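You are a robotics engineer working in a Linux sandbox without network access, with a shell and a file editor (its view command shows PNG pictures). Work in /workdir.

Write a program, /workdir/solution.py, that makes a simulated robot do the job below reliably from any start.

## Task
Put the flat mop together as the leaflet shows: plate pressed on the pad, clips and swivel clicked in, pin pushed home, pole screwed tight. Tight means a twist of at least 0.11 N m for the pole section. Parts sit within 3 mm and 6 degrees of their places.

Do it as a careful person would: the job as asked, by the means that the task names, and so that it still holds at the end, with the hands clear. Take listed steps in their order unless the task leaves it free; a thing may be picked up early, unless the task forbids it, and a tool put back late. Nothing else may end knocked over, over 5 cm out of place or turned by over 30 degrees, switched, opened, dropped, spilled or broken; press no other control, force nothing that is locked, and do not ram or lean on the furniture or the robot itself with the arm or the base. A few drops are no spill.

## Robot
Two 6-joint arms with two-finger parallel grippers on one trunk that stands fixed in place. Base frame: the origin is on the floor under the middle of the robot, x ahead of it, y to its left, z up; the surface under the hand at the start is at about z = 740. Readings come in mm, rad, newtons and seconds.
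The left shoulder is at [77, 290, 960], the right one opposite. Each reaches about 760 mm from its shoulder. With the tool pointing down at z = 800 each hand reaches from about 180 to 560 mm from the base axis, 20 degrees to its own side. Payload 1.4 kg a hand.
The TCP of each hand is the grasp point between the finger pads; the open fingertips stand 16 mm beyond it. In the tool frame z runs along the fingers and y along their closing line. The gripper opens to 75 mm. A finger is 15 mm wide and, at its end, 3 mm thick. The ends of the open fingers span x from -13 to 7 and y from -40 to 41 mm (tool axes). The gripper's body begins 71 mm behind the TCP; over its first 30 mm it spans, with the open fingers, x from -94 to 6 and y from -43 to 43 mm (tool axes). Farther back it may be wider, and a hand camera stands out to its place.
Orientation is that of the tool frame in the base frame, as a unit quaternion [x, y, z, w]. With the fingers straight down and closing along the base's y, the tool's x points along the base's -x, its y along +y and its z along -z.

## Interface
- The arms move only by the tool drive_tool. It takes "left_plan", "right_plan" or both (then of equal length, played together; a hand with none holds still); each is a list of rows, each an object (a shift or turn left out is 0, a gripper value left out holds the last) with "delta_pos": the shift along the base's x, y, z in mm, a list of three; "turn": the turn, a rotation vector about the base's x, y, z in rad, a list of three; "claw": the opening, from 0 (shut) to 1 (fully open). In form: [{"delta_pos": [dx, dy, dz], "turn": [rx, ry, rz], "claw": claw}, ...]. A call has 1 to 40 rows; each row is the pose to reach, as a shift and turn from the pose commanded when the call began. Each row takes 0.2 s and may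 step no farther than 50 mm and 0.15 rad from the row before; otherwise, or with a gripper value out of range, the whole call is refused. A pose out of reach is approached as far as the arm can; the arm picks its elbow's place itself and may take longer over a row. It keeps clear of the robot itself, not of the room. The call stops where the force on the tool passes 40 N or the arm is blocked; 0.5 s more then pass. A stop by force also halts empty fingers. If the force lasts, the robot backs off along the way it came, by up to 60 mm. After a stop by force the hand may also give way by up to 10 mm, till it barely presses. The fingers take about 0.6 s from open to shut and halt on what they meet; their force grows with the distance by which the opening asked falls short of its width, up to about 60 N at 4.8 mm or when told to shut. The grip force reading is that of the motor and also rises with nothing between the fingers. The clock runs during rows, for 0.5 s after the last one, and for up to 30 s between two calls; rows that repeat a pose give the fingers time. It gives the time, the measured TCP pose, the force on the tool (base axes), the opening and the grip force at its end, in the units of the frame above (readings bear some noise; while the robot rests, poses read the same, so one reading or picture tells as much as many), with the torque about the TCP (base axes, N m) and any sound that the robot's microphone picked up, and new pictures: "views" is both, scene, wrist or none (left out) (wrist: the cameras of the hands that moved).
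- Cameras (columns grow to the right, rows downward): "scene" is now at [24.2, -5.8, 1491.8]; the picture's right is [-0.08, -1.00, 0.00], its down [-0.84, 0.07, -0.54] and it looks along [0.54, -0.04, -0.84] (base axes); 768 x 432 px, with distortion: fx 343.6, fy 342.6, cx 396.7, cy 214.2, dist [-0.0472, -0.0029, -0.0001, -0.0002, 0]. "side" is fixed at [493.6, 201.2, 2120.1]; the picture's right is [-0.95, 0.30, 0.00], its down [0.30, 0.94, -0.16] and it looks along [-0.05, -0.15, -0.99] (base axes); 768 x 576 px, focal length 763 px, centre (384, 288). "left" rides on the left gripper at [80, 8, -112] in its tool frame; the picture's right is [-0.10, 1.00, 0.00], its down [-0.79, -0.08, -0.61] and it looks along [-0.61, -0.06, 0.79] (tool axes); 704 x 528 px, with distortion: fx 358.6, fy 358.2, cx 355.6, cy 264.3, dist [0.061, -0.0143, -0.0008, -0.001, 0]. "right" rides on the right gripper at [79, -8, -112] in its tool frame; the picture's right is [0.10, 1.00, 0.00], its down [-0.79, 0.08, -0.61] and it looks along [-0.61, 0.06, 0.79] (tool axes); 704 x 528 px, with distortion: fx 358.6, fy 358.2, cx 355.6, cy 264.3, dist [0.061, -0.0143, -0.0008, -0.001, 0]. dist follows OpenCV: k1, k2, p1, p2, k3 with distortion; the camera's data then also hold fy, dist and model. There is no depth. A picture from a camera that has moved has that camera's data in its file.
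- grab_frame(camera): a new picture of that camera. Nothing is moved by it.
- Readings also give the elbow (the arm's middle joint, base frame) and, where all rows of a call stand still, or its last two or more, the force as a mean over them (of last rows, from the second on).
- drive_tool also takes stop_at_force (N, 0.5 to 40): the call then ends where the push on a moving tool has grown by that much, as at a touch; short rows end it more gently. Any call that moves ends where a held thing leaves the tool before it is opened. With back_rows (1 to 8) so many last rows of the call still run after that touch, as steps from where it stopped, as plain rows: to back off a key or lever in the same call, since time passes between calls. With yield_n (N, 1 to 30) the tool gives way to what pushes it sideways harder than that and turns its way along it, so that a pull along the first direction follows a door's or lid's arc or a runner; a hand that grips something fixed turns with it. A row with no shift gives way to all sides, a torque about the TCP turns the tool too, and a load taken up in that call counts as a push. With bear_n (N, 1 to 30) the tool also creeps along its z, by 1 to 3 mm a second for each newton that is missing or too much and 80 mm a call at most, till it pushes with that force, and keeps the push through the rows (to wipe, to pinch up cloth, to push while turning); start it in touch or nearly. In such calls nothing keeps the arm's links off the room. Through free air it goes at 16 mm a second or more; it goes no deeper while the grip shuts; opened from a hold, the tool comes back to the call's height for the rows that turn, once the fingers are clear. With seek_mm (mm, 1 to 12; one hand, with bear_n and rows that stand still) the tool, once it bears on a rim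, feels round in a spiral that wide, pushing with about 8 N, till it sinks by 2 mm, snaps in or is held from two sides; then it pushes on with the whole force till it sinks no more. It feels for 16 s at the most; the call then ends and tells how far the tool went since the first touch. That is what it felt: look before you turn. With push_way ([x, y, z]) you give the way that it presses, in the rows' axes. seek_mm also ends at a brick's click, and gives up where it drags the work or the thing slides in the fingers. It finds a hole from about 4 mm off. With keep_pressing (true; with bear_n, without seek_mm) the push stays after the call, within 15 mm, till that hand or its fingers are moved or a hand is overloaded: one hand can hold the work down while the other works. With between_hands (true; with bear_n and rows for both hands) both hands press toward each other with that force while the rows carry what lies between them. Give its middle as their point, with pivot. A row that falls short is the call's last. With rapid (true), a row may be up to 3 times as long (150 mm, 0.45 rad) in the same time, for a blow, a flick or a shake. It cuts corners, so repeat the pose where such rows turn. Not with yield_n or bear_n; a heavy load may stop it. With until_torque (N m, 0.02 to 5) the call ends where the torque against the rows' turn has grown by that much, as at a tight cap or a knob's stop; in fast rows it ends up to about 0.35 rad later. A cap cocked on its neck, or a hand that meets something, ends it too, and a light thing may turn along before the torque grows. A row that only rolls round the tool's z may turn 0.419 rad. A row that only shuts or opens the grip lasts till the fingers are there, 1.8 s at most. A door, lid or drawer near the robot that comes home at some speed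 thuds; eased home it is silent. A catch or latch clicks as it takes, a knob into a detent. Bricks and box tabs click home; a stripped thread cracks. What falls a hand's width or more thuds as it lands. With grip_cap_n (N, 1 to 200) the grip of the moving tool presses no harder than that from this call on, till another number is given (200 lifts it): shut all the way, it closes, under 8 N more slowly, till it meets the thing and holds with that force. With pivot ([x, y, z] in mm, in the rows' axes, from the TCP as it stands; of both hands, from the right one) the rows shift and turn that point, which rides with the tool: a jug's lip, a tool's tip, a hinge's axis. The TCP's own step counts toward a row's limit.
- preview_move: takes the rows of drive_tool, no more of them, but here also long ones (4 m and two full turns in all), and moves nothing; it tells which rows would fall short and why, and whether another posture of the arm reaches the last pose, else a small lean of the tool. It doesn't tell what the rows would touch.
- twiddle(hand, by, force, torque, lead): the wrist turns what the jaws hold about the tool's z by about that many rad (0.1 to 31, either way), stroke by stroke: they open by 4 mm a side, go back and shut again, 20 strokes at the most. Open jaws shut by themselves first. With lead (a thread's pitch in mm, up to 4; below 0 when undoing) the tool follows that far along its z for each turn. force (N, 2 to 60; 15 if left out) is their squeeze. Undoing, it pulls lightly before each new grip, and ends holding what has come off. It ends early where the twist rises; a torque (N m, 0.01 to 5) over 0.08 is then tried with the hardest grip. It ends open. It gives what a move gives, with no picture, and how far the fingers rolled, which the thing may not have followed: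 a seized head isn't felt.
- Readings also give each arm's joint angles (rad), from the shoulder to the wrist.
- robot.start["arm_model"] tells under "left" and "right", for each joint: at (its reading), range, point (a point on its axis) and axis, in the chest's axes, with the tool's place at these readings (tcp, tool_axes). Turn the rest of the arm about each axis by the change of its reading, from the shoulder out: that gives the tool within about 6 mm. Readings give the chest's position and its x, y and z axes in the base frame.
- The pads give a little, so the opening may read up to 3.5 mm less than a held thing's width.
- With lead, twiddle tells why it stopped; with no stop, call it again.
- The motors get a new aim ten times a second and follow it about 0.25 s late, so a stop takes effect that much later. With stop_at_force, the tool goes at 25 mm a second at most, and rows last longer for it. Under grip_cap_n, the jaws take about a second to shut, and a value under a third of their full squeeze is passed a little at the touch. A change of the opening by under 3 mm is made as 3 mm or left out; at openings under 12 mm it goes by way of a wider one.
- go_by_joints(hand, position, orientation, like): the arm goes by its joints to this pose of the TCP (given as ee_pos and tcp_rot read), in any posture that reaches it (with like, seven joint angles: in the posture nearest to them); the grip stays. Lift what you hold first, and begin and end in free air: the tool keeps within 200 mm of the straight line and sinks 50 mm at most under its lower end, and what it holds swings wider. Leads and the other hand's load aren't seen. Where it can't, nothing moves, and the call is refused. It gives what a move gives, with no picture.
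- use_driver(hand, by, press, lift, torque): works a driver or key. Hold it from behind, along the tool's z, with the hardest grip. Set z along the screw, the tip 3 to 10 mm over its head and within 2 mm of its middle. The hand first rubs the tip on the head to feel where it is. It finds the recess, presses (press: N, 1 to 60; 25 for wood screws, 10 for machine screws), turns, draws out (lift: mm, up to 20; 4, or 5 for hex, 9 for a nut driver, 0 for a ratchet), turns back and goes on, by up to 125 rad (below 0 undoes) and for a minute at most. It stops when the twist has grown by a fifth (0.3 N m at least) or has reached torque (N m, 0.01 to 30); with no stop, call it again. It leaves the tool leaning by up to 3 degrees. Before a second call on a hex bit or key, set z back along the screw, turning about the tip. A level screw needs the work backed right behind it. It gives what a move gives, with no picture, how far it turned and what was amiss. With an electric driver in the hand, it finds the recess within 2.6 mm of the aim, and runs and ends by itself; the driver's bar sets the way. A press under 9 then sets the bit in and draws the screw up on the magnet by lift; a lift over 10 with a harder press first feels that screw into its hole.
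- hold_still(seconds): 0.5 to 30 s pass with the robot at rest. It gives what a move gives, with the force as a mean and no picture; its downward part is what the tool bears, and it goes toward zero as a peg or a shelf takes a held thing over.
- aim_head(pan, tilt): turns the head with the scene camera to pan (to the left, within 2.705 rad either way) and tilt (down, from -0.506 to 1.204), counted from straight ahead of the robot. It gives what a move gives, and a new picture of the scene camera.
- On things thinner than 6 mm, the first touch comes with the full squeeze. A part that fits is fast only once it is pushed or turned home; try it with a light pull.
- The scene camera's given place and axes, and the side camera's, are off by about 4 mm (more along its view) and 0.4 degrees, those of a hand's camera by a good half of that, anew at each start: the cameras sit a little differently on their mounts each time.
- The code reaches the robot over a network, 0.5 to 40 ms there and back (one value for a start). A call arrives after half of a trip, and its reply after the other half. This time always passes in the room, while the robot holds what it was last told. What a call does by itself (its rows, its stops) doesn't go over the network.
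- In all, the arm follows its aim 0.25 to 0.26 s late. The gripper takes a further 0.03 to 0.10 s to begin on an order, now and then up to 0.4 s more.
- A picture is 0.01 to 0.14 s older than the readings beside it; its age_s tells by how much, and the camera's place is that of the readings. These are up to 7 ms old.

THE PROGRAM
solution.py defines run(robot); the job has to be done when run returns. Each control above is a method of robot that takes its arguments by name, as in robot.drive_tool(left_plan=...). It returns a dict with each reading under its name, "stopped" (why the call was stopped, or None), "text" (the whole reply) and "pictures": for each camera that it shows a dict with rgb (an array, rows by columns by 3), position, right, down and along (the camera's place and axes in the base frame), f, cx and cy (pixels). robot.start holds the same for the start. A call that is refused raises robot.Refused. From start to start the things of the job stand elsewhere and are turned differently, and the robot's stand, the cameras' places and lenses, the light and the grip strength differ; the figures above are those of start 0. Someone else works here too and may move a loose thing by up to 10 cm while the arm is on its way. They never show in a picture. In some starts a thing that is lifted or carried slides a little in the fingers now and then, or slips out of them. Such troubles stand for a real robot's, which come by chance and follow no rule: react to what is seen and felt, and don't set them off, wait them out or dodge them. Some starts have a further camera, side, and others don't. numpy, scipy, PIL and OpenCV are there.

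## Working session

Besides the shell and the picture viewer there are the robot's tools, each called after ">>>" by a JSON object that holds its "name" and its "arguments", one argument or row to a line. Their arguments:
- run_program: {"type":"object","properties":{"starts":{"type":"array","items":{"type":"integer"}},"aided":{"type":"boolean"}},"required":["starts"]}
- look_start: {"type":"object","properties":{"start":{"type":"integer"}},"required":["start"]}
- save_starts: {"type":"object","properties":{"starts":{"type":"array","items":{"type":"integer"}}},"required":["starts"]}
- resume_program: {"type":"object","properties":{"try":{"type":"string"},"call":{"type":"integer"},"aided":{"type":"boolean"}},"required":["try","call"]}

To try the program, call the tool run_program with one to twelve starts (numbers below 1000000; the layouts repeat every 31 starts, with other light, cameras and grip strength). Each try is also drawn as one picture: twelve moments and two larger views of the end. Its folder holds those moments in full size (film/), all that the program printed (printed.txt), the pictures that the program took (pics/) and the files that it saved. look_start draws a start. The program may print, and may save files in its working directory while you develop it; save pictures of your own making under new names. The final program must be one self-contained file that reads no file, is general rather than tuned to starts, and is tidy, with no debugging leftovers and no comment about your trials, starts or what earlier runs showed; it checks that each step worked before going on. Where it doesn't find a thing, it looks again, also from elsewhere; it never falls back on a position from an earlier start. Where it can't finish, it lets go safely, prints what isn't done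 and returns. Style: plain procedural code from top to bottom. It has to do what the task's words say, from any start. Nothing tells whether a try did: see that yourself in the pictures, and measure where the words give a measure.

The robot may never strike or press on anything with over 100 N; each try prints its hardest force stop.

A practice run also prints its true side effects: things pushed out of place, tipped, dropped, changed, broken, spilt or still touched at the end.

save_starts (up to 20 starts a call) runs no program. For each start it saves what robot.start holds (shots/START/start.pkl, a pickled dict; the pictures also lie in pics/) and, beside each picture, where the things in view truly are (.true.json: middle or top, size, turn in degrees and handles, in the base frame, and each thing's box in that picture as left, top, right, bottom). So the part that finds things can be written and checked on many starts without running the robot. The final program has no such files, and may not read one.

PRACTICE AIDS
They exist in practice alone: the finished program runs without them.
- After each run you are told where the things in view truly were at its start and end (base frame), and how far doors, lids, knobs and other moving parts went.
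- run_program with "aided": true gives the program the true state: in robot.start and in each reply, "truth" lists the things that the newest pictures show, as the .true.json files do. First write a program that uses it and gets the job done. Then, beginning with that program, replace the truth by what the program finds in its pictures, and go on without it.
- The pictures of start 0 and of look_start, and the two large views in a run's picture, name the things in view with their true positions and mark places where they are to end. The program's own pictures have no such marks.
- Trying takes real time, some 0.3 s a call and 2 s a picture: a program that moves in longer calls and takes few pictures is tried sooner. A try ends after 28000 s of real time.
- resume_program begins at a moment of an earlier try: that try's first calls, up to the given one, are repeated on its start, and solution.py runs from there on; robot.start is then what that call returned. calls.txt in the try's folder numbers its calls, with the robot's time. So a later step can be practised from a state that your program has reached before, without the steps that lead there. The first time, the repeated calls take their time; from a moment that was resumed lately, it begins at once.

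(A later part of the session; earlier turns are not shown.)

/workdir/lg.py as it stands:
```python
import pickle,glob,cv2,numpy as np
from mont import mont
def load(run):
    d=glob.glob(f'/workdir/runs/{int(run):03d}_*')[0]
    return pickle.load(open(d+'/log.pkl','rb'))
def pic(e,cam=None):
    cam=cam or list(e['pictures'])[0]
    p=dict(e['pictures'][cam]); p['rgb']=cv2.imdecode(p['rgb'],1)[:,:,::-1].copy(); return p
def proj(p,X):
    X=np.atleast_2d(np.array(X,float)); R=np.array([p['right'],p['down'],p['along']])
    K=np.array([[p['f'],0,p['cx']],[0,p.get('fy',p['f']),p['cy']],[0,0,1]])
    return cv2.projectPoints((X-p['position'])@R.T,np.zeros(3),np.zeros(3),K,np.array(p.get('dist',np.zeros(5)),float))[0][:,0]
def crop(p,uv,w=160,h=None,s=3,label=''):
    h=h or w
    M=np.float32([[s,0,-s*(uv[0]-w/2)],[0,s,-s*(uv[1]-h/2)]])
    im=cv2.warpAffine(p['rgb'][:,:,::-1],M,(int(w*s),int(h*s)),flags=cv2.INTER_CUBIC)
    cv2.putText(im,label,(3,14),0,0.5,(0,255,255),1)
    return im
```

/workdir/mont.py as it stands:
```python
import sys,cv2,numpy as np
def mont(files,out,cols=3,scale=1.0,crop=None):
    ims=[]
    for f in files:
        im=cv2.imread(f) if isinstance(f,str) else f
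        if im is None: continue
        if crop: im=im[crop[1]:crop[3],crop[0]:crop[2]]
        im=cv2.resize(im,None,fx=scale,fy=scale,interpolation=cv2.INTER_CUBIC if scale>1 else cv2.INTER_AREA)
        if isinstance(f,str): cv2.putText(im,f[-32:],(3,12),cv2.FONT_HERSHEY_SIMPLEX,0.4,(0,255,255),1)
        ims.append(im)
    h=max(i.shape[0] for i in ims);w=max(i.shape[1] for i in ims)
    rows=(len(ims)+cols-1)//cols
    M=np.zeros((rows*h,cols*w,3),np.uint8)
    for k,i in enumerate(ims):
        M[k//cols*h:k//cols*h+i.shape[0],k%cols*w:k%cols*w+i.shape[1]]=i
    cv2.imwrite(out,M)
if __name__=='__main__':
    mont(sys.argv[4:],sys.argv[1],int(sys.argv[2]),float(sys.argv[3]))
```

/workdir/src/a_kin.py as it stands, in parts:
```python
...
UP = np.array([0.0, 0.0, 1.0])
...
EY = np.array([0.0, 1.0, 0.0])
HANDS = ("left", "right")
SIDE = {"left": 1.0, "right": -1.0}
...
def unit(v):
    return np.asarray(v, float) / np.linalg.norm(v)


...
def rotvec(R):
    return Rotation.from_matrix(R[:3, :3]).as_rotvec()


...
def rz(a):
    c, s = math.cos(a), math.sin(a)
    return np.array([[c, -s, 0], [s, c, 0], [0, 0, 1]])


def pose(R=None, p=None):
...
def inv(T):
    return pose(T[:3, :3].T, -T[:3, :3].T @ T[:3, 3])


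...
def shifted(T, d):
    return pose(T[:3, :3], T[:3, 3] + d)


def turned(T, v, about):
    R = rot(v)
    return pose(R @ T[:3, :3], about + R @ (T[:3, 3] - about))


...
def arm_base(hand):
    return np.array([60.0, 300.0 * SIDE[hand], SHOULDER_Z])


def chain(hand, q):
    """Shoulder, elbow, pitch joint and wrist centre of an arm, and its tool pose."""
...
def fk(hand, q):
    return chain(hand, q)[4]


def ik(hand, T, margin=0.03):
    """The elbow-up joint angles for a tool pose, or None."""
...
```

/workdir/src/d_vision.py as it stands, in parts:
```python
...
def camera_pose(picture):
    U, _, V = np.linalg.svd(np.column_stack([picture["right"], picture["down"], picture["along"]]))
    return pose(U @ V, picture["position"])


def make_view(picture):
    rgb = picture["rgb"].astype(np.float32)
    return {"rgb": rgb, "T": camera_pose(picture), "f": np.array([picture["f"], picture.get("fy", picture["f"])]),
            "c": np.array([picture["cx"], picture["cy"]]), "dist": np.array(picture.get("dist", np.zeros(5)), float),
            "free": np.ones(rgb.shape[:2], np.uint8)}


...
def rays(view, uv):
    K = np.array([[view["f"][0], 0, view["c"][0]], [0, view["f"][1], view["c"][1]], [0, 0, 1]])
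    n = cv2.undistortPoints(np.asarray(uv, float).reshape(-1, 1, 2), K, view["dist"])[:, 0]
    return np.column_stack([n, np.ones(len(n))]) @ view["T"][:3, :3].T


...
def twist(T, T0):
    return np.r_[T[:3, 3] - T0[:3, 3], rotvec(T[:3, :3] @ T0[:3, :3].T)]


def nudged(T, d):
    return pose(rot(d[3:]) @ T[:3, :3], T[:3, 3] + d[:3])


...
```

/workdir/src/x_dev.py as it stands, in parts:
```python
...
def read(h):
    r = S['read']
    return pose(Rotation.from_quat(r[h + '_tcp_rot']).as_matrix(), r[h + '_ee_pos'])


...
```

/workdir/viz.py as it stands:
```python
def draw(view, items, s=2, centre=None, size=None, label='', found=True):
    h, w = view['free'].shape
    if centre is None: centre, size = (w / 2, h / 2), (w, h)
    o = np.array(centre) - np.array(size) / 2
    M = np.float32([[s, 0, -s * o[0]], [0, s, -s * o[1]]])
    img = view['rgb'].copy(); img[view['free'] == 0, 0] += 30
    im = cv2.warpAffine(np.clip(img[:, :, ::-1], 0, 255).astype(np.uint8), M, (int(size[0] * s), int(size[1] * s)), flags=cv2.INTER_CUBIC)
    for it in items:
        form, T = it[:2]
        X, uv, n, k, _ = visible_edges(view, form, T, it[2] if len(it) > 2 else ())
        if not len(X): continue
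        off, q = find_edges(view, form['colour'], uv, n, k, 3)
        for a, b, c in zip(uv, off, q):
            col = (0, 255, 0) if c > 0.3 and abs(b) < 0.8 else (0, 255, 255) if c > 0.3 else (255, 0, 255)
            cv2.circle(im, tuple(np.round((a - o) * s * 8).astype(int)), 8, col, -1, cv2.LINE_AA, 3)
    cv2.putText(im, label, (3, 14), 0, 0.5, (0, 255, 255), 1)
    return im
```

```bash
cd /workdir; cat > k1.py <<'E'
exec(open('g1.py').read().split("if __name__")[0])
res=pickle.load(open('g2.pkl','rb'))
def axes(hand,q):
    s=SIDE[hand]; sh,el,pi,wr,T=chain(hand,q)
    y=rz(-s*q[0])[:,1]; d=unit(pi-wr); a5=s*np.cross(y,d)
    return [arm_base(hand),sh,el,pi,wr,wr],[-s*UP,y,y,y,a5,-s*T[:3,2]],T
def grav(hand,q,com=(0,0,70)):
    P,A,T=axes(hand,q)
    ms=[(1,(P[1]+P[2])/2,1.47),(2,(P[2]+P[3])/2,0.98),(3,(P[3]+P[4])/2+0,0.47),(4,P[4]+T[:3,2]*20,0.4),(5,P[4]+T[:3,:3]@com,0.6)]
    return np.array([sum(m*9.81e-3*np.cross(c-P[j],-UP)@A[j] for k,c,m in ms if k>=j) for j in range(6)])
def run(model,npar,sig,show=True):
    def resid(x):
        Tp=pose(rz(math.radians(-87+x[2])),(324+x[0],5+x[1],740+x[3])); R=[];E=[]
        for h,q,e,C,r in res:
            th=x[4:4+npar+6] if h=='left' else x[10+npar:]
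            Tr=pose(Rotation.from_quat(e[h+'_tcp_rot']).as_matrix(),e[h+'_ee_pos'])
            M=inv(Tr)@C
            Cm=model(h,q,th[6:])@nudged(M,np.r_[th[:3],np.radians(th[3:6])])
            Cs=Tp@inv(r['T'])@C
            d=twist(Cs,Cm); E.append(np.r_[d[:3],np.degrees(d[3:])]); R+=list(E[-1]/[1,1,1,.2,.2,.2])
        return np.r_[R,x/np.r_[[.3,.3,.3,.3],[2,2,2,.2,.2,.2],sig,[2,2,2,.2,.2,.2],sig]],np.array(E)
    s=least_squares(lambda x:resid(x)[0],np.zeros(16+2*npar)); x=s.x; E=resid(x)[1]
    print('rms',E.std(0),'plate',x[:4]);print(' L',x[4:10],x[10:10+npar]);print(' R',x[10+npar:16+npar],x[16+npar:])
    return E
if __name__=='__main__':
    print(np.array([grav(r[0],r[1]) for r in res])[::4])
    run(lambda h,q,t:fk(h,q+np.radians(t)),6,[3]*6)
    run(lambda h,q,t:fk(h,q+np.radians(t[:6]+t[6:12]*grav(h,q))),12,[3]*6+[2]*6)
    E=run(lambda h,q,t:fk(h,q+np.radians(t[:6]+t[6:12]*grav(h,q)+t[12:]*np.tanh(grav(h,q)/0.05))),18,[3]*6+[2]*6+[1]*6)
    print(E)
E
python3 k1.py
```

```text
[[ 0.    7.44  4.86  0.02  0.    0.  ]
 [ 0.    8.88  4.7  -0.12  0.19 -0.  ]
 [ 0.    9.56  4.84  0.04  0.01 -0.  ]
 [ 0.    8.17  4.31 -0.09  0.3  -0.  ]
 [ 0.    8.72  4.39 -0.36  0.29  0.  ]
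 [ 0.   10.08  4.69 -0.15 -0.04 -0.  ]
 [ 0.   10.02  4.71 -0.14  0.08 -0.  ]
 [ 0.    8.13  4.97  0.12  0.01  0.  ]
 [ 0.    9.72  4.22 -0.45  0.26  0.  ]
 [ 0.    9.96  4.77 -0.02  0.17  0.  ]
 [ 0.    8.85  4.55 -0.11  0.18  0.  ]]
rms [1.88 2.76 2.22 0.21 0.37 0.2 ] plate [-4.29  0.7  -0.3  -0.03]
 L [ 1.22  0.95  7.74  0.11  0.37 -0.01] [-0.81  3.35 -5.13  6.52  2.21 -1.83]
 R [-3.13  3.18  5.62  0.05  0.08 -0.07] [-1.3   1.96 -2.8   5.31  0.36 -1.39]
rms [1.86 2.8  1.44 0.29 0.24 0.19] plate [-3.59  0.65 -0.42 -0.24]
 L [ 1.42  0.62  8.41 -0.01  0.36 -0.  ] [-0.9   5.73 -4.25  6.85  2.18 -2.06  0.   -0.24 -0.31  0.59  0.07  0.  ]
 R [-2.86  2.9   5.44  0.1   0.18 -0.06] [-1.34  3.06 -4.17  5.19  0.22 -1.28 -0.   -0.12  0.27  0.59  0.99  0.  ]
rms [1.88 2.8  1.42 0.28 0.23 0.2 ] plate [-3.6   0.63 -0.41 -0.24]
 L [ 1.37  0.65  8.44 -0.02  0.32 -0.  ] [-0.89  5.17 -3.88  6.86  2.15 -2.05  0.   -0.24 -0.29  0.66 -1.   -0.   -0.    0.57 -0.43 -0.02  0.28  0.  ]
 R [-2.87  2.88  5.47  0.13  0.18 -0.06] [-1.34  2.77 -3.78  5.21  0.19 -1.29  0.   -0.13  0.27  0.54 -0.07  0.   -0.    0.31 -0.42  0.02  0.26  0.  ]
[[ 2.11  0.25 -0.43 -0.6  -0.19 -0.03]
 [ 2.37  3.45  0.12  0.25 -0.26 -0.1 ]
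 [ 0.04  2.34 -3.63 -0.47  0.04  0.02]
 [ 0.21 -4.37  2.04  0.3  -0.03 -0.5 ]
 [ 2.42 -0.08 -0.81  0.13  0.22  0.24]
 [-0.89  0.55 -0.59 -0.23 -0.27  0.06]
 [ 1.83  6.64 -1.33 -0.36 -0.04  0.16]
 [ 1.26 -1.9   1.16  0.11 -0.38 -0.08]
 [-0.28  1.24  0.46  0.04  0.37 -0.19]
 [-0.51 -1.21  1.34  0.18 -0.09 -0.18]
 [ 2.09 -0.29  1.41  0.58  0.31  0.11]
 [ 5.15 -2.28  1.25  0.37  0.03  0.31]
 [ 0.51 -3.68  0.82  0.03  0.15 -0.31]
 [ 0.45  0.7  -1.12 -0.22  0.15 -0.09]
 [ 1.39 -0.44  2.35  0.22  0.42  0.  ]
 [ 3.91 -1.03 -1.18  0.02  0.14  0.15]
 [ 1.61 -5.78 -0.16  0.22  0.2  -0.41]
 [-2.11  3.8   1.89 -0.25 -0.08  0.  ]
 [-1.47 -5.89  2.    0.09 -0.06 -0.18]
 [ 2.47 -1.19 -3.68 -0.2  -0.04 -0.05]
 [ 3.51  1.01  0.9   0.1   0.07  0.01]
 [-0.74  4.61  0.1  -0.43  0.37 -0.34]
 [ 2.62  2.02  0.19  0.17  0.33 -0.06]
 [-0.33 -2.42 -1.29  0.29 -0.05 -0.01]
 [ 3.75  0.52  0.03 -0.24 -0.06 -0.26]
 [-2.67 -1.09 -0.6   0.16 -0.36 -0.06]
 [ 1.98 -0.67 -1.25  0.25  0.05 -0.18]
 [ 1.28 -4.71 -2.96  0.6   0.11  0.13]
 [-0.67 -2.15 -0.29  0.12 -0.21 -0.06]
 [-1.    1.78  0.29 -0.    0.07  0.08]
 [ 2.96 -2.04 -1.27 -0.03 -0.05  0.1 ]
 [ 3.47 -2.25  0.88 -0.19  0.26  0.35]
 [ 0.15  3.49  1.8  -0.35 -0.02  0.13]
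 [ 1.84 -1.27  1.83 -0.37  0.05  0.08]
 [ 1.74  2.2   0.87 -0.09  0.46  0.28]
 [ 0.71 -4.01 -0.    0.23  0.19  0.09]
 [ 0.97  2.04  1.35  0.14 -0.12  0.17]
 [ 0.99 -0.91  0.49 -0.05  0.24 -0.03]
 [ 2.4  -1.53 -1.22  0.05 -0.   -0.04]
 [-3.65  1.19  0.61 -0.05 -0.52  0.26]
 [-2.    4.    0.18 -0.58 -0.21  0.26]
 [ 0.09  2.32  0.06  0.12  0.38  0.32]]
```

```bash
cd /workdir; cat > k2.py <<'E'
exec(open('k1.py').read().split("if __name__")[0])
prev={}
D={}
for h,q,e,C,r in res:
    D[tuple(q)]=np.zeros(6) if h not in prev else np.degrees(q-prev[h]); prev[h]=q
Tp=pose(rz(math.radians(-87)),(324,5,740))
for h,q,e,C,r in res:
    Tr=pose(Rotation.from_quat(e[h+'_tcp_rot']).as_matrix(),e[h+'_ee_pos'])
    Ts=Tp@inv(r['T'])@C@inv(inv(Tr)@C)
    qs=ik(h,Ts,-0.3); qc=ik(h,e['cmd'][h],-0.3)
    print(h[0],np.degrees(q).round(0),'true-read',np.degrees(qs-q).round(1),'cmd-read',np.degrees(qc-q).round(1),'dir',''.join('+' if d>1 else '-' if d<-1 else '0' for d in D[tuple(q)]))
sg=lambda q:np.tanh(D[tuple(q)]/1.0)
E=run(lambda h,q,t:fk(h,q+np.radians(t[:6]+t[6:12]*grav(h,q)+t[12:]*sg(q))),18,[3]*6+[2]*6+[1]*6)
E
python3 k2.py
```

```text
Traceback (most recent call last):
  File "/workdir/k2.py", line 1, in <module>
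    exec(open('k1.py').read().split("if __name__")[0])
    ~~~~^^^^^^^^^^^^^^^^^^^^^^^^^^^^^^^^^^^^^^^^^^^^^^
  File "<string>", line 1
    exec(open('g1.py').read().split("
                                    ^
SyntaxError: unterminated string literal (detected at line 1)
```

```bash
cd /workdir; sed -i "1s/.*/exec(open('k1.py').read().rsplit('if __name__',1)[0])/" k2.py; python3 k2.py
```

```text
l [33. 18. 89. 72. 89. 33.] true-read [-1.4  4.4 -4.4  4.9  1.6 -2.2] cmd-read [-0.  -0.1  0.  -0.1 -0.  -0. ] dir 000000
r [18. 16. 92. 72. 89. 18.] true-read [-0.9  4.7 -5.2  4.8  0.1 -1.2] cmd-read [ 0.   0.   0.1 -0.1 -0.   0. ] dir 000000
l [ 26.   6. 110.  57.  65. -32.] true-read [-1.1  5.1 -3.9  4.4  2.  -1.9] cmd-read [-0.1  0.1  0.5 -0.2 -0.6 -0.7] dir --+---
l [16. 37. 84. 71. 56. 31.] true-read [ 0.3  3.9 -5.1  5.6  2.  -0.8] cmd-read [-0.3  0.8 -0.4  0.1 -0.6  0. ] dir -+-+-+
l [31. 30. 80. 75. 67. -8.] true-read [-1.   4.6 -5.   5.5  2.2 -1.6] cmd-read [ 0.1 -0.6 -0.6  0.4  0.4 -0.3] dir +--++-
l [ 38.  19.  92.  67.  78. -71.] true-read [-1.1  4.4 -4.2  4.6  2.6 -1.8] cmd-read [ 0.  -0.8  0.7 -0.4  0.2 -0.5] dir +-+-+-
l [ 54.  21.  96.  60.  93. -31.] true-read [-2.4  3.9 -3.5  4.6  2.1 -3. ] cmd-read [ 0.1  1.2 -0.5  0.1  0.5  0.2] dir +++-++
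l [ 52.  40.  72.  74.  89. -55.] true-read [-1.4  4.5 -5.8  5.8  2.9 -2.1] cmd-read [-0.2  0.9 -1.   0.5 -0.4 -0.2] dir -+-+--
l [44. 35. 77. 66. 89. 69.] true-read [-1.2  4.1 -4.7  5.7  1.7 -2.2] cmd-read [-0.1 -1.2  0.8 -0.6  0.   0.4] dir --+-0+
l [32. 40. 78. 66. 72. 40.] true-read [-0.6  3.9 -5.1  5.8  2.2 -1.5] cmd-read [-0.2  0.6 -0.6  0.5 -0.4 -0.2] dir -+00--
l [  35.   37.   81.   70.   66. -102.] true-read [-0.8  5.1 -6.6  6.4  2.7 -1.3] cmd-read [ 0.  -0.6  0.1  0.2 -0.5 -0.1] dir +-++--
l [45. 54. 56. 81. 85. -6.] true-read [-1.6  5.4 -8.1  7.5  2.6 -1.9] cmd-read [ 0.1  0.5  0.  -0.1  0.4  0.3] dir ++-+++
l [ 14.  28. 101.  55.  52. -18.] true-read [ 0.3  4.6 -5.1  5.2  2.  -0.6] cmd-read [-0.1 -0.5 -0.3  0.3 -0.6 -0.2] dir --+---
l [21. 21. 99. 60. 56. 11.] true-read [-0.4  4.6 -4.5  5.   1.8 -1.4] cmd-read [ 0.1 -0.6 -1.2  0.9  0.3  0.3] dir +--+++
l [24. 39. 86. 57. 58. 10.] true-read [-0.5  4.5 -6.   6.5  2.1 -1.3] cmd-read [ 0.1  0.3  0.1  0.3  0.3 -0.5] dir ++--+-
l [ 52.  52.  53.  78.  92. -25.] true-read [-1.8  5.  -7.   6.6  2.2 -2.4] cmd-read [-0.   0.9 -0.8  0.5  0.3 -0.5] dir ++-++-
l [ 5. 32. 84. 81. 53. 27.] true-read [ 0.7  3.9 -4.5  4.8  1.6 -0.3] cmd-read [-0.2 -0.7  0.6 -0.3 -0.6  0.2] dir --++-+
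l [  39.   19.  114.   39.   73. -100.] true-read [-1.2  4.6 -4.7  5.2  2.4 -1.9] cmd-read [ 0.  -0.8  0.4 -0.4  0.3 -0.5] dir +-+-+-
l [  4.  34.  84.  82.  50. 104.] true-read [ 0.8  2.9 -3.8  4.   1.1  0.3] cmd-read [-0.3  0.4 -0.1 -0.1 -0.6  0.4] dir -+-+-+
l [13. 13. 93. 77. 55. -1.] true-read [-0.1  4.7 -3.9  4.1  1.8 -0.9] cmd-read [ 0.3 -0.4  0.3 -0.3  0.3 -0.2] dir +-+-+-
l [50. 41. 67. 79. 94. 91.] true-read [-1.7  4.1 -5.2  5.7  1.8 -2.4] cmd-read [-0.   1.5 -1.8  0.7  0.2  0.1] dir ++-+++
l [ 41.  18. 117.  31.  72. -44.] true-read [-1.5  5.  -4.9  5.7  1.9 -2.6] cmd-read [-0.1 -0.6  0.2 -0.1 -0.2  0. ] dir --+---
r [ 14.  27.  86.  77.  54. -15.] true-read [-0.4  4.4 -5.9  5.7  0.2 -0.8] cmd-read [-0.1  0.1  0.4  0.  -0.6 -0.5] dir -+-+--
r [ 21.  -3. 129.  40.  55. 100.] true-read [-2.2  5.  -3.5  4.3 -0.2 -2.9] cmd-read [ 0.4 -0.5  0.5 -0.7  0.4  0.5] dir +-+-++
r [41. 40. 67. 79. 81. 76.] true-read [-2.1  4.5 -6.1  6.   0.7 -2.2] cmd-read [ 0.2  0.3  0.1 -0.1  0.3 -0. ] dir ++-++-
r [  42.    7.   94.   69.   83. -101.] true-read [-1.2  1.3 -0.1  3.1  0.6 -1.6] cmd-read [-0.1 -0.4  0.2 -0.   0.2 -0.1] dir +-+-+-
r [ 47.  28.  75.  79.  84. -53.] true-read [-1.4  2.4 -2.2  4.   0.4 -1.7] cmd-read [ 0.1  0.8 -0.8  0.5  0.3  0.3] dir ++-+0+
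r [ 50.   4. 119.  35.  89. -67.] true-read [-2.2  2.6 -1.1  3.2 -0.4 -2.5] cmd-read [ 0.2 -0.5  0.4 -0.4  0.2 -0.4] dir +-+-+-
r [ 50.  23.  82.  70.  89. -65.] true-read [-1.4  1.6 -0.8  3.5  0.5 -1.7] cmd-read [ 0.3  0.4 -0.3  0.1  0.4  0.5] dir 0+-+0+
r [ 41.  24.  73.  81.  82. -86.] true-read [-0.9  1.9 -1.5  4.   0.6 -1.4] cmd-read [-0.1  1.  -1.   0.6 -0.3 -0.2] dir -+-+--
r [ 62.  36.  74.  70. 102. -25.] true-read [-1.8  2.3 -1.9  3.6  0.3 -2.3] cmd-read [ 0.   0.9 -0.7  0.3  0.2 -0. ] dir ++0-++
r [ 58.  11.  94.  63. 100. -20.] true-read [-2.1  3.1 -2.6  4.5 -0.2 -2.8] cmd-read [ 0.2 -0.5  0.5 -0.1 -0.4  0.6] dir --+--+
r [15. 42. 78. 81. 55. 70.] true-read [-0.8  4.  -5.8  5.7  0.6 -1.3] cmd-read [-0.3  1.1 -0.9  0.6 -0.7  0.4] dir -+-+-+
r [ 36.  41.  81.  61.  62. -55.] true-read [-1.   2.7 -4.2  5.7  0.9 -1.5] cmd-read [-0.  -0.5  0.1 -0.2  0.2 -0.5] dir +0+-+-
r [ 23.  43.  81.  64.  52. -36.] true-read [-0.4  3.8 -6.   6.5  0.5 -1.1] cmd-read [ 0.1  0.5  0.1  0.1 -0.3  0.5] dir -+0+-+
r [ 33.  18. 120.  21.  64.   3.] true-read [-1.6  3.8 -4.6  6.   0.1 -2.1] cmd-read [ 0.  -0.5  0.2 -0.3  0.3  0.3] dir +-+-++
r [31. 39. 74. 68. 70. 10.] true-read [-0.8  4.2 -6.3  6.2  0.5 -1.5] cmd-read [-0.2  1.  -1.   0.5  0.5  0.4] dir -+-+++
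r [31. 24. 95. 53. 71. 39.] true-read [-1.5  4.4 -5.3  6.   0.3 -2. ] cmd-read [-0.1 -0.3 -0.1  0.1  0.2  0.1] dir 0-+-0+
r [ 55.  28.  69.  78.  96. -18.] true-read [-1.7  2.7 -2.3  4.   0.2 -2.1] cmd-read [ 0.1  0.8 -0.7  0.1  0.5 -0.4] dir ++-++-
r [ 47.  15.  90.  67.  90. -97.] true-read [-0.9  1.3 -0.2  3.1  0.8 -1.6] cmd-read [-0.2 -0.6  0.1 -0.2 -0.3 -0.4] dir --+---
r [25. 31. 89. 65. 68. 93.] true-read [-1.   3.8 -4.8  5.3  0.9 -1.7] cmd-read [-0.3  0.7 -0.7  0.1 -0.4  0.1] dir -+---+
r [  6.   4. 129.  42.  45.  61.] true-read [-0.3  5.3 -4.9  4.7  0.2 -1.1] cmd-read [-0.5  0.1 -0.4  0.2 -0.8 -0.9] dir --+---
rms [1.56 2.41 1.38 0.29 0.24 0.19] plate [-3.09  0.83 -0.34 -0.11]
 L [ 1.05  0.69  7.74 -0.02  0.37 -0.  ] [-0.91  5.24 -4.5   6.74  2.2  -2.03 -0.   -0.18 -0.24  0.44 -0.19  0.   -0.25 -0.08  0.1   0.02 -0.06  0.01]
 R [-2.82  2.98  5.7   0.11  0.14 -0.06] [-1.37  3.68 -4.53  5.47  0.23 -1.4  -0.   -0.18  0.26  0.26  0.72 -0.   -0.27  0.28  0.35  0.09 -0.05 -0.06]
```

```bash
cd /workdir; cat > k3.py <<'E'
exec(open('k1.py').read().rsplit('if __name__',1)[0])
prev={}
D={}
for h,q,e,C,r in res:
    D[tuple(q)]=np.zeros(6) if h not in prev else np.degrees(q-prev[h]); prev[h]=q
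sg=lambda q:np.tanh(D[tuple(q)]/1.0)
def based(h,T,t):
    b=arm_base(h); return shifted(turned(T,np.radians(t[3:6]),b),t[:3])
print('offset+base');run(lambda h,q,t:based(h,fk(h,q+np.radians(t[:6])),t[6:]),12,[5]*6+[20]*3+[3]*3)
print('offset+base+grav');run(lambda h,q,t:based(h,fk(h,q+np.radians(t[:6]+t[12:]*grav(h,q))),t[6:]),18,[5]*6+[20]*3+[3]*3+[1]*6)
print('offset+base+grav+dir');E=run(lambda h,q,t:based(h,fk(h,q+np.radians(t[:6]+t[12:18]*grav(h,q)+t[18:]*sg(q))),t[6:]),24,[5]*6+[20]*3+[3]*3+[1]*12)
qm=np.array([0.6,0.5,1.5,1.1,1.3,0])
print('offset+gain');run(lambda h,q,t:fk(h,q+np.radians(t[:6]+t[6:]*(q-qm))),12,[5]*6+[3]*6)
Tp=pose(rz(math.radians(-87)),(324,5,740))
for h,q,e,C,r in res[::2]:
    Tr=pose(Rotation.from_quat(e[h+'_tcp_rot']).as_matrix(),e[h+'_ee_pos'])
    Ts=Tp@inv(r['T'])@C@inv(inv(Tr)@C)
    d=twist(Ts,Tr); A=rz(-SIDE[h]*q[0])
    print(h[0],np.degrees(q).round(0),'pos',d[:3].round(1),'arm-frame',(A.T@d[:3]).round(1),np.degrees(A.T@d[3:]).round(1),'tool',np.degrees(Tr[:3,:3].T@d[3:]).round(1))
E
python3 k3.py
```

```text
offset+base
rms [1.4  1.16 0.89 0.19 0.32 0.17] plate [-0.01  0.   -0.01  0.  ]
 L [ 0.46  2.1   3.92  0.08  0.37 -0.05] [-0.01  0.22  0.42  3.83  1.76 -0.81 18.25 -3.76 -0.07  0.26 -0.14  0.  ]
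 R [-3.58  2.33  3.6  -0.01  0.11 -0.05] [-0.02 -0.01 -0.31  4.5  -0.12 -0.43 16.68 -3.01 -2.79 -0.46 -0.26 -0.01]
offset+base+grav
rms [1.37 1.14 0.84 0.17 0.22 0.16] plate [-0.01  0.   -0.01  0.  ]
 L [ 0.58  2.15  5.18  0.01  0.32 -0.05] [-0.04  1.39 -0.2   3.94  1.61 -0.86 17.83 -3.6   1.2  -0.06 -0.57  0.02  0.   -0.05  0.09  0.85  1.1   0.  ]
 R [-3.49  2.19  4.72  0.03  0.12 -0.04] [-0.01  0.72 -0.11  4.5  -0.24 -0.41 16.5  -3.4  -1.98 -0.2  -0.57 -0.01 -0.   -0.03 -0.08  1.02  1.03  0.  ]
offset+base+grav+dir
rms [1.1  0.83 0.75 0.16 0.21 0.12] plate [-0.01  0.   -0.01  0.  ]
 L [ 0.34  2.04  4.52  0.    0.34 -0.04] [-0.05  1.18 -0.16  4.04  1.56 -0.9  17.27 -3.4   0.33  0.06 -0.58  0.02 -0.   -0.03  0.04  0.65  0.8  -0.   -0.17 -0.1  -0.01 -0.02 -0.06 -0.04]
 R [-3.36  2.28  3.84  0.02  0.12 -0.05] [-0.06  0.99 -0.25  4.76 -0.28 -0.48 15.66 -3.43 -3.53 -0.35 -0.51 -0.02 -0.   -0.06 -0.13  0.81  0.67 -0.   -0.2   0.03 -0.05 -0.1  -0.04 -0.07]
offset+gain
rms [1.53 2.2  1.52 0.3  0.23 0.29] plate [-2.42  0.53 -0.43  0.1 ]
 L [ 0.99  0.93  5.03 -0.01  0.29 -0.02] [-0.86  4.04 -5.59  6.45  2.14 -2.04 -1.46 -1.16  0.64 -0.23  0.18  0.02]
 R [-3.59  3.55  4.4   0.01  0.13 -0.07] [-1.46  2.22 -3.09  5.23  0.34 -1.44 -1.12 -0.79  0.4  -0.22 -0.4   0.15]
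l [33. 18. 89. 72. 89. 33.] pos [ 5.8 12.7 -4.3] arm-frame [-2.  13.8 -4.3] [ 1.5  5.  -0.9] tool [-4.   3.4  0.8]
l [ 26.   6. 110.  57.  65. -32.] pos [ 5.7 10.3 -8.7] arm-frame [ 0.6 11.8 -8.7] [ 2.   4.9 -0.5] tool [ 0.9  5.  -1.4]
l [31. 30. 80. 75. 67. -8.] pos [ 6.  11.8 -5.6] arm-frame [-0.9 13.2 -5.6] [ 2.   4.4 -0.9] tool [-1.4  4.6 -1.1]
l [ 54.  21.  96.  60.  93. -31.] pos [14.7 17.  -3.7] arm-frame [-5.  21.9 -3.7] [ 1.9  5.1 -0.6] tool [1.  5.3 1. ]
l [44. 35. 77. 66. 89. 69.] pos [ 5.  14.8 -8.6] arm-frame [-6.6 14.2 -8.6] [ 1.6  5.2 -1. ] tool [-5.4  0.4  0.9]
l [  35.   37.   81.   70.   66. -102.] pos [ 8.3 10.6 -6.9] arm-frame [ 0.7 13.5 -6.9] [ 2.4  4.2 -1. ] tool [ 4.6  1.7 -1.2]
l [ 14.  28. 101.  55.  52. -18.] pos [ 2.5  3.4 -6.9] arm-frame [ 1.6  3.9 -6.9] [ 2.   4.3 -1.1] tool [-0.7  4.4 -1.9]
l [24. 39. 86. 57. 58. 10.] pos [ 3.9  8.5 -6.5] arm-frame [ 0.1  9.4 -6.5] [ 1.9  4.3 -0.8] tool [-2.6  3.7 -1.7]
l [ 5. 32. 84. 81. 53. 27.] pos [ 0.4 -0.6 -3.3] arm-frame [ 0.4 -0.5 -3.3] [ 1.6  4.  -1.5] tool [-3.4  2.5 -1.6]
l [  4.  34.  84.  82.  50. 104.] pos [-0.6 -3.6 -3.9] arm-frame [-0.3 -3.6 -3.9] [ 1.2  3.5 -1.1] tool [-2.6 -2.2 -1.8]
l [50. 41. 67. 79. 94. 91.] pos [ 8.8 16.  -5.7] arm-frame [-6.7 17.  -5.7] [ 1.4  4.8 -0.9] tool [-4.7 -1.5  1.1]
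r [ 14.  27.  86.  77.  54. -15.] pos [ 5.1 -1.7  2.4] arm-frame [ 4.6 -2.9  2.4] [-0.   3.7  0.3] tool [-0.7  3.   1.9]
r [41. 40. 67. 79. 81. 76.] pos [  9.4 -14.2  -4.6] arm-frame [ -2.1 -16.9  -4.6] [-0.3  4.3  0.3] tool [4.2 0.8 0.4]
r [ 47.  28.  75.  79.  84. -53.] pos [  3.  -12.8  -3.3] arm-frame [ -7.4 -10.9  -3.3] [-0.3  4.   0.3] tool [-3.   2.7  0.2]
r [ 50.  23.  82.  70.  89. -65.] pos [  1.2 -15.1  -5.5] arm-frame [-10.8 -10.7  -5.5] [-0.6  4.2  0.4] tool [-3.5  2.3 -0.3]
r [ 62.  36.  74.  70. 102. -25.] pos [  8.6 -15.7  -4.8] arm-frame [ -9.7 -15.1  -4.8] [-0.2  4.7  0.4] tool [-1.7  4.2 -1.4]
r [15. 42. 78. 81. 55. 70.] pos [ 5.6 -4.7 -0.1] arm-frame [ 4.1 -6.  -0.1] [-0.2  3.2  0.5] tool [2.8 0.6 1.5]
r [ 23.  43.  81.  64.  52. -36.] pos [ 2.4 -3.5  1.9] arm-frame [ 0.8 -4.1  1.9] [-0.2  3.5  0.5] tool [-1.6  2.6  1.8]
r [31. 39. 74. 68. 70. 10.] pos [ 4.  -7.  -1.3] arm-frame [-0.1 -8.  -1.3] [-0.5  3.8  0.5] tool [1.1 3.6 0.8]
r [ 55.  28.  69.  78.  96. -18.] pos [  6.5 -14.2  -4.7] arm-frame [ -7.9 -13.5  -4.7] [-0.2  4.6  0.3] tool [-1.2  4.4 -0.8]
r [25. 31. 89. 65. 68. 93.] pos [ 4.  -8.5 -5. ] arm-frame [-0.  -9.4 -5. ] [-0.7  3.8  0.7] tool [ 3.7 -0.9  0.9]
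```

```bash
cd /workdir; python3 - <<'E'
from lg import *
L=load(6)
def g(p,x0,y0,w,h,s,lab):
    p=dict(p); p['rgb']=(255*(p['rgb']/255.)**0.5).astype(np.uint8)
    im=crop(p,(x0+w/2,y0+h/2),w,h,s,lab)
    for x in range((x0//20+1)*20,x0+w,20):
        for y in range((y0//20+1)*20,y0+h,20): cv2.circle(im,(int((x-x0)*s),int((y-y0)*s)),1,(0,0,255),-1)
    for x in range((x0//40+1)*40,x0+w,40): cv2.putText(im,str(x),(int((x-x0)*s)-12,30),0,0.4,(0,0,255))
    for y in range((y0//40+1)*40,y0+h,40): cv2.putText(im,str(y),(0,int((y-y0)*s)+4),0,0.4,(0,0,255))
    return im
a=g(pic(L[96]),30,190,620,338,2.4,'75'); b=g(pic(L[108]),30,190,620,338,2.4,'26')
cv2.imwrite('v/a.png',np.vstack([a,b]))
E
```

```text
(no output)
```

View /workdir/v/a.png

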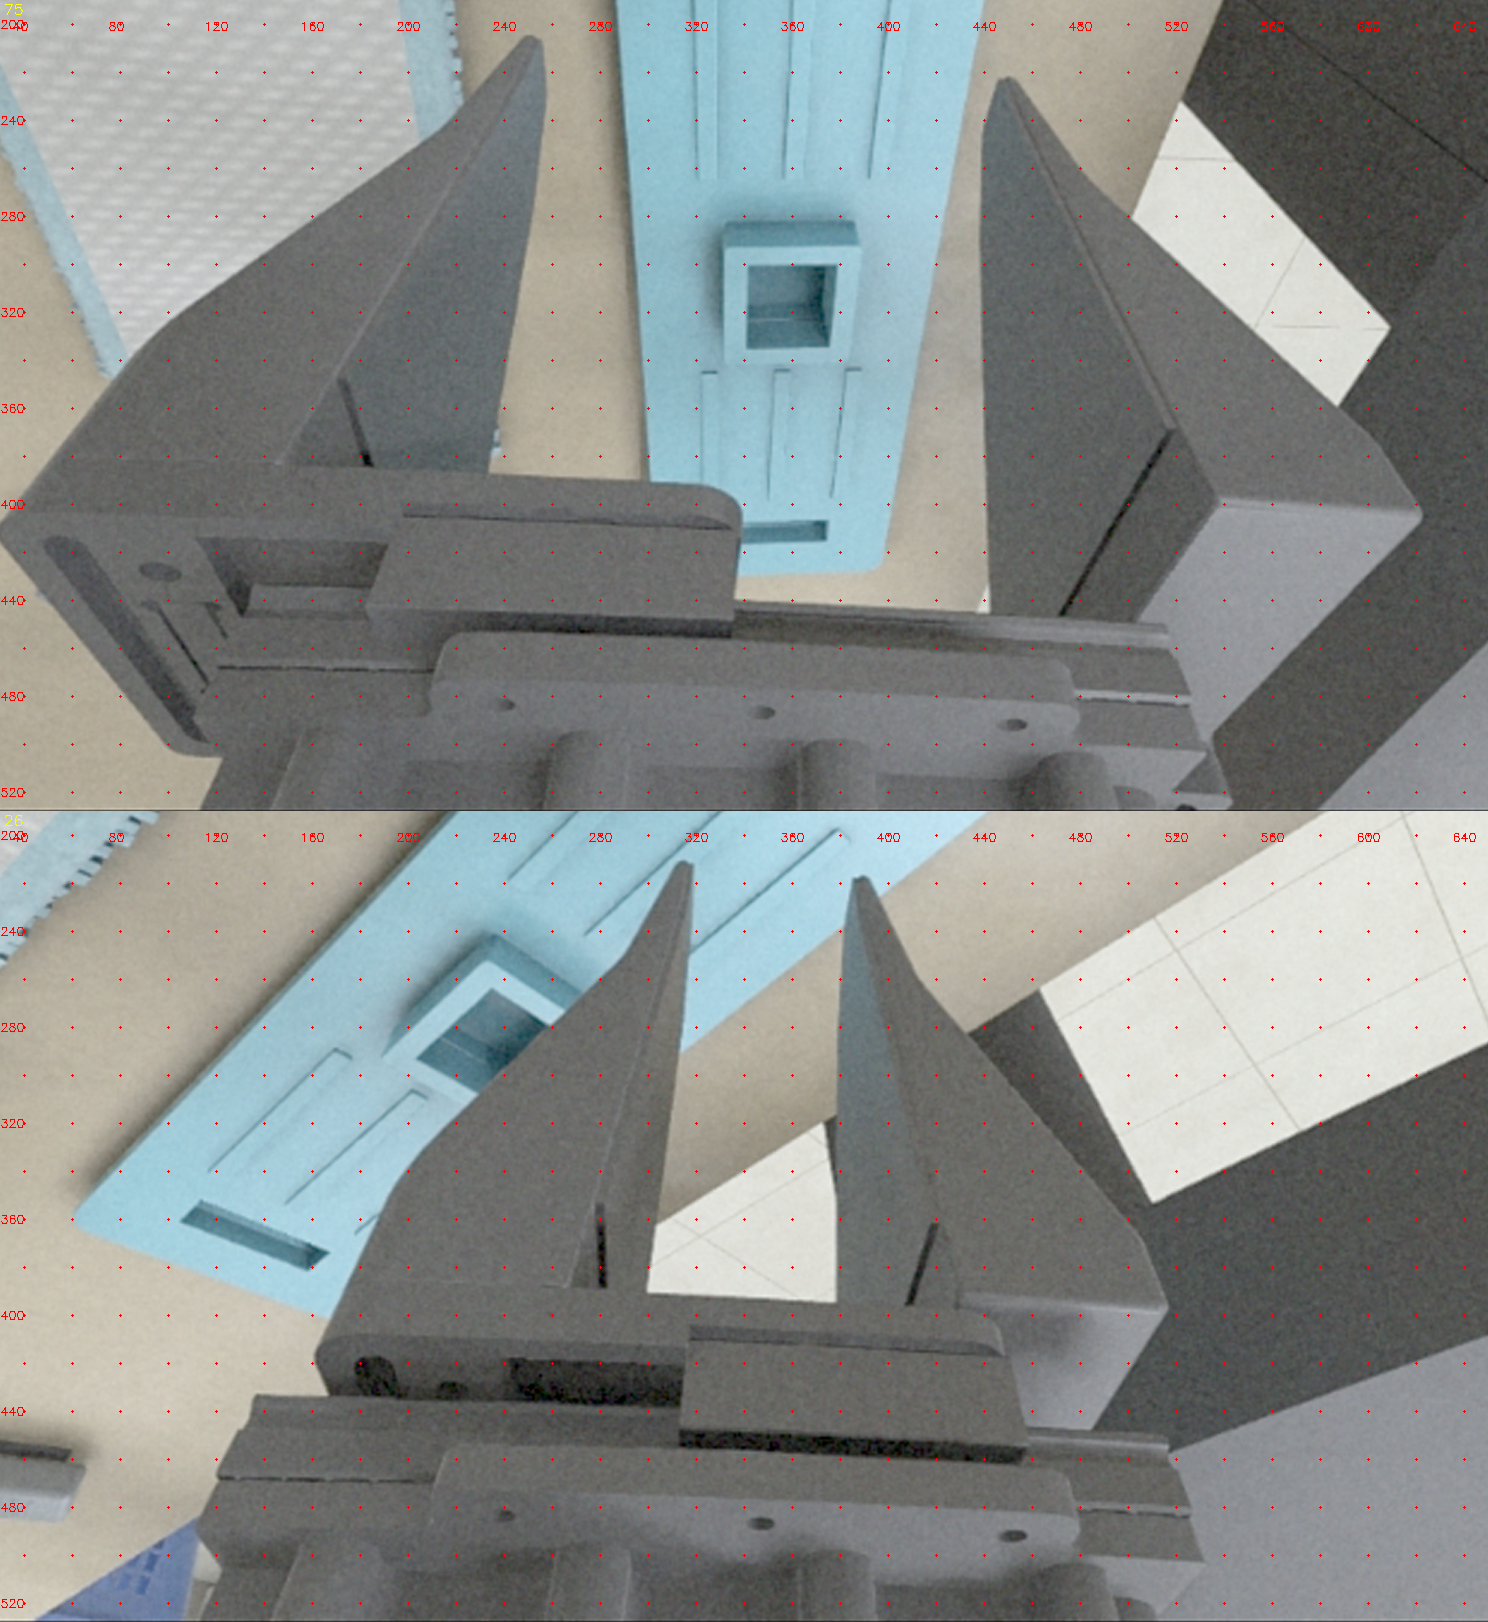

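```bash
cd /workdir; cat > g3.py <<'E'
exec(open('g1.py').read().rsplit('if __name__',1)[0])
L=load(6); e=L[95-2]; v=make_view(pic(L[96]))
Tr=pose(Rotation.from_quat(e['right_tcp_rot']).as_matrix(),e['right_ee_pos'])
v['T']=inv(Tr)@v['T']; print(v['T'])
def tri(a,b,s):
    o=v['T'][:3,3]; rs=[(o-s*37.5*EY,unit(rays(v,[a])[0])),(o-s*13*EY,unit(rays(v,[b])[0]))]
    A=sum(np.eye(3)-np.outer(d,d) for o,d in rs);b=sum((np.eye(3)-np.outer(d,d))@o for o,d in rs)
    return np.linalg.solve(A,b)
for n,a,b,s in [('A tip',(252.1,205),(315.8,210.8),-1),('A o1',(214.6,242.9),(288.3,253.3),-1),('A o2',(100.8,324.2),(208.3,328.3),-1),('A o3',(77.9,346.3),(192.5,349.2),-1),('A o4',(30,406.7),(161.3,416.7),-1),('A ib',(144.6,383.3),(265.8,388.8),-1),('rack',(327.9,391.7),(436,399),-1),('rack2',(336.3,440.8),(456,452),-1),
  ('B tip',(449.6,222.1),(388.3,217.5),1),('B o1',(483.3,265),(412.5,258.3),1),('B o2',(601.7,371.3),(505,366.7),1),('B o3',(622,404.6),(516.7,396.7),1),('B ib',(537.5,397.5),(429.2,390.4),1)]:
    print(n,tri(a,b,s))
def onplane(a,y):
    d=rays(v,[a])[0];o=v['T'][:3,3];return o+d*(y-o[1])/d[1]
for a in [(256.3,207.5),(257.5,231.7),(252.9,277.5),(233.3,386.7),(144.6,383.3)]: print('A in',onplane(a,-37.5))
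for a in [(446.5,223.5),(440.4,242.1),(438.3,290),(442.5,445),(537.5,397.5)]: print('B in',onplane(a,37.5))
for s in range(0,31,3):
    st=pickle.load(open(f'shots/{s}/start.pkl','rb'));o=''
    for h in HANDS:
        Tr=pose(Rotation.from_quat(st[h+'_tcp_rot']).as_matrix(),st[h+'_ee_pos']); M=inv(Tr)@camera_pose(st['pictures'][h])
        o+=f"{M[:3,3]} {np.degrees(rotvec(M))} {st['pictures'][h]['f']} "
    print(o)
E
python3 g3.py
```

```text
[[   0.1    -0.79   -0.61   78.52]
 [   1.      0.08    0.06   -7.56]
 [  -0.     -0.61    0.79 -111.02]
 [   0.      0.      0.      1.  ]]
A tip [ 7.67 -3.23 13.51]
A o1 [  5.28 -10.24 -11.33]
A o2 [  7.95 -24.07 -50.06]
A o3 [  7.24 -25.79 -56.11]
A o4 [  5.81 -26.56 -70.81]
A ib [  8.73  -6.9  -66.11]
rack [  6.46  30.85 -64.78]
rack2 [  5.42  33.22 -75.3 ]
B tip [ 8.37 -0.67 12.12]
B o1 [  7.66   5.85 -13.44]
B o2 [  7.14  23.92 -54.8 ]
B o3 [  7.14  23.7  -63.39]
B ib [  9.16   2.72 -64.58]
A in [ 10.63 -37.5    6.79]
A in [  0.87 -37.5    5.56]
A in [-11.87 -37.5   -6.55]
A in [-30.77 -37.5  -40.54]
A in [ 21.82 -37.5  -74.49]
B in [ 4.91 37.5  17.05]
B in [-4.87 37.5  17.73]
B in [-19.73  37.5    3.28]
B in [-52.34  37.5  -45.71]
B in [ 13.13  37.5  -67.2 ]
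[  80.64    7.67 -112.19] [-28.41 -31.4   91.72] 358.6 [  79.65   -7.06 -110.67] [-30.47 -27.66  81.11] 358.6 
[  79.32    8.37 -112.25] [-28.4  -31.37  91.76] 358.6 [  78.81   -7.97 -110.67] [-30.51 -27.78  81.09] 358.6 
[  80.12    7.59 -112.48] [-28.37 -31.35  91.79] 358.6 [  80.18   -6.93 -110.82] [-30.51 -27.67  81.14] 358.6 
[  79.87    8.54 -112.32] [-28.46 -31.33  91.69] 358.6 [  79.1    -7.62 -110.48] [-30.77 -27.73  81.02] 358.6 
[  78.58    8.4  -112.53] [-28.48 -31.23  91.77] 358.6 [  79.35   -8.66 -110.66] [-30.61 -27.68  81.15] 358.6 
[  79.21    6.81 -112.75] [-28.26 -31.28  91.83] 358.6 [  80.54   -7.75 -110.61] [-30.45 -27.74  81.15] 358.6 
[  79.73    7.01 -112.45] [-28.39 -31.32  91.65] 358.6 [  80.53   -7.43 -110.93] [-30.57 -27.72  81.09] 358.6 
[  80.4     7.81 -112.49] [-28.46 -31.32  91.76] 358.6 [  79.53   -7.07 -111.17] [-30.55 -27.72  80.98] 358.6 
[  79.14    8.35 -112.43] [-28.43 -31.39  91.82] 358.6 [  79.18   -8.12 -110.64] [-30.51 -27.72  81.14] 358.6 
[  80.54    7.25 -111.7 ] [-28.39 -31.3   91.76] 358.6 [  80.07   -7.09 -110.93] [-30.54 -27.67  81.03] 358.6 
[  79.77    7.28 -112.26] [-28.48 -31.38  91.79] 358.6 [  80.36   -7.87 -110.83] [-30.54 -27.68  81.13] 358.6 
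```

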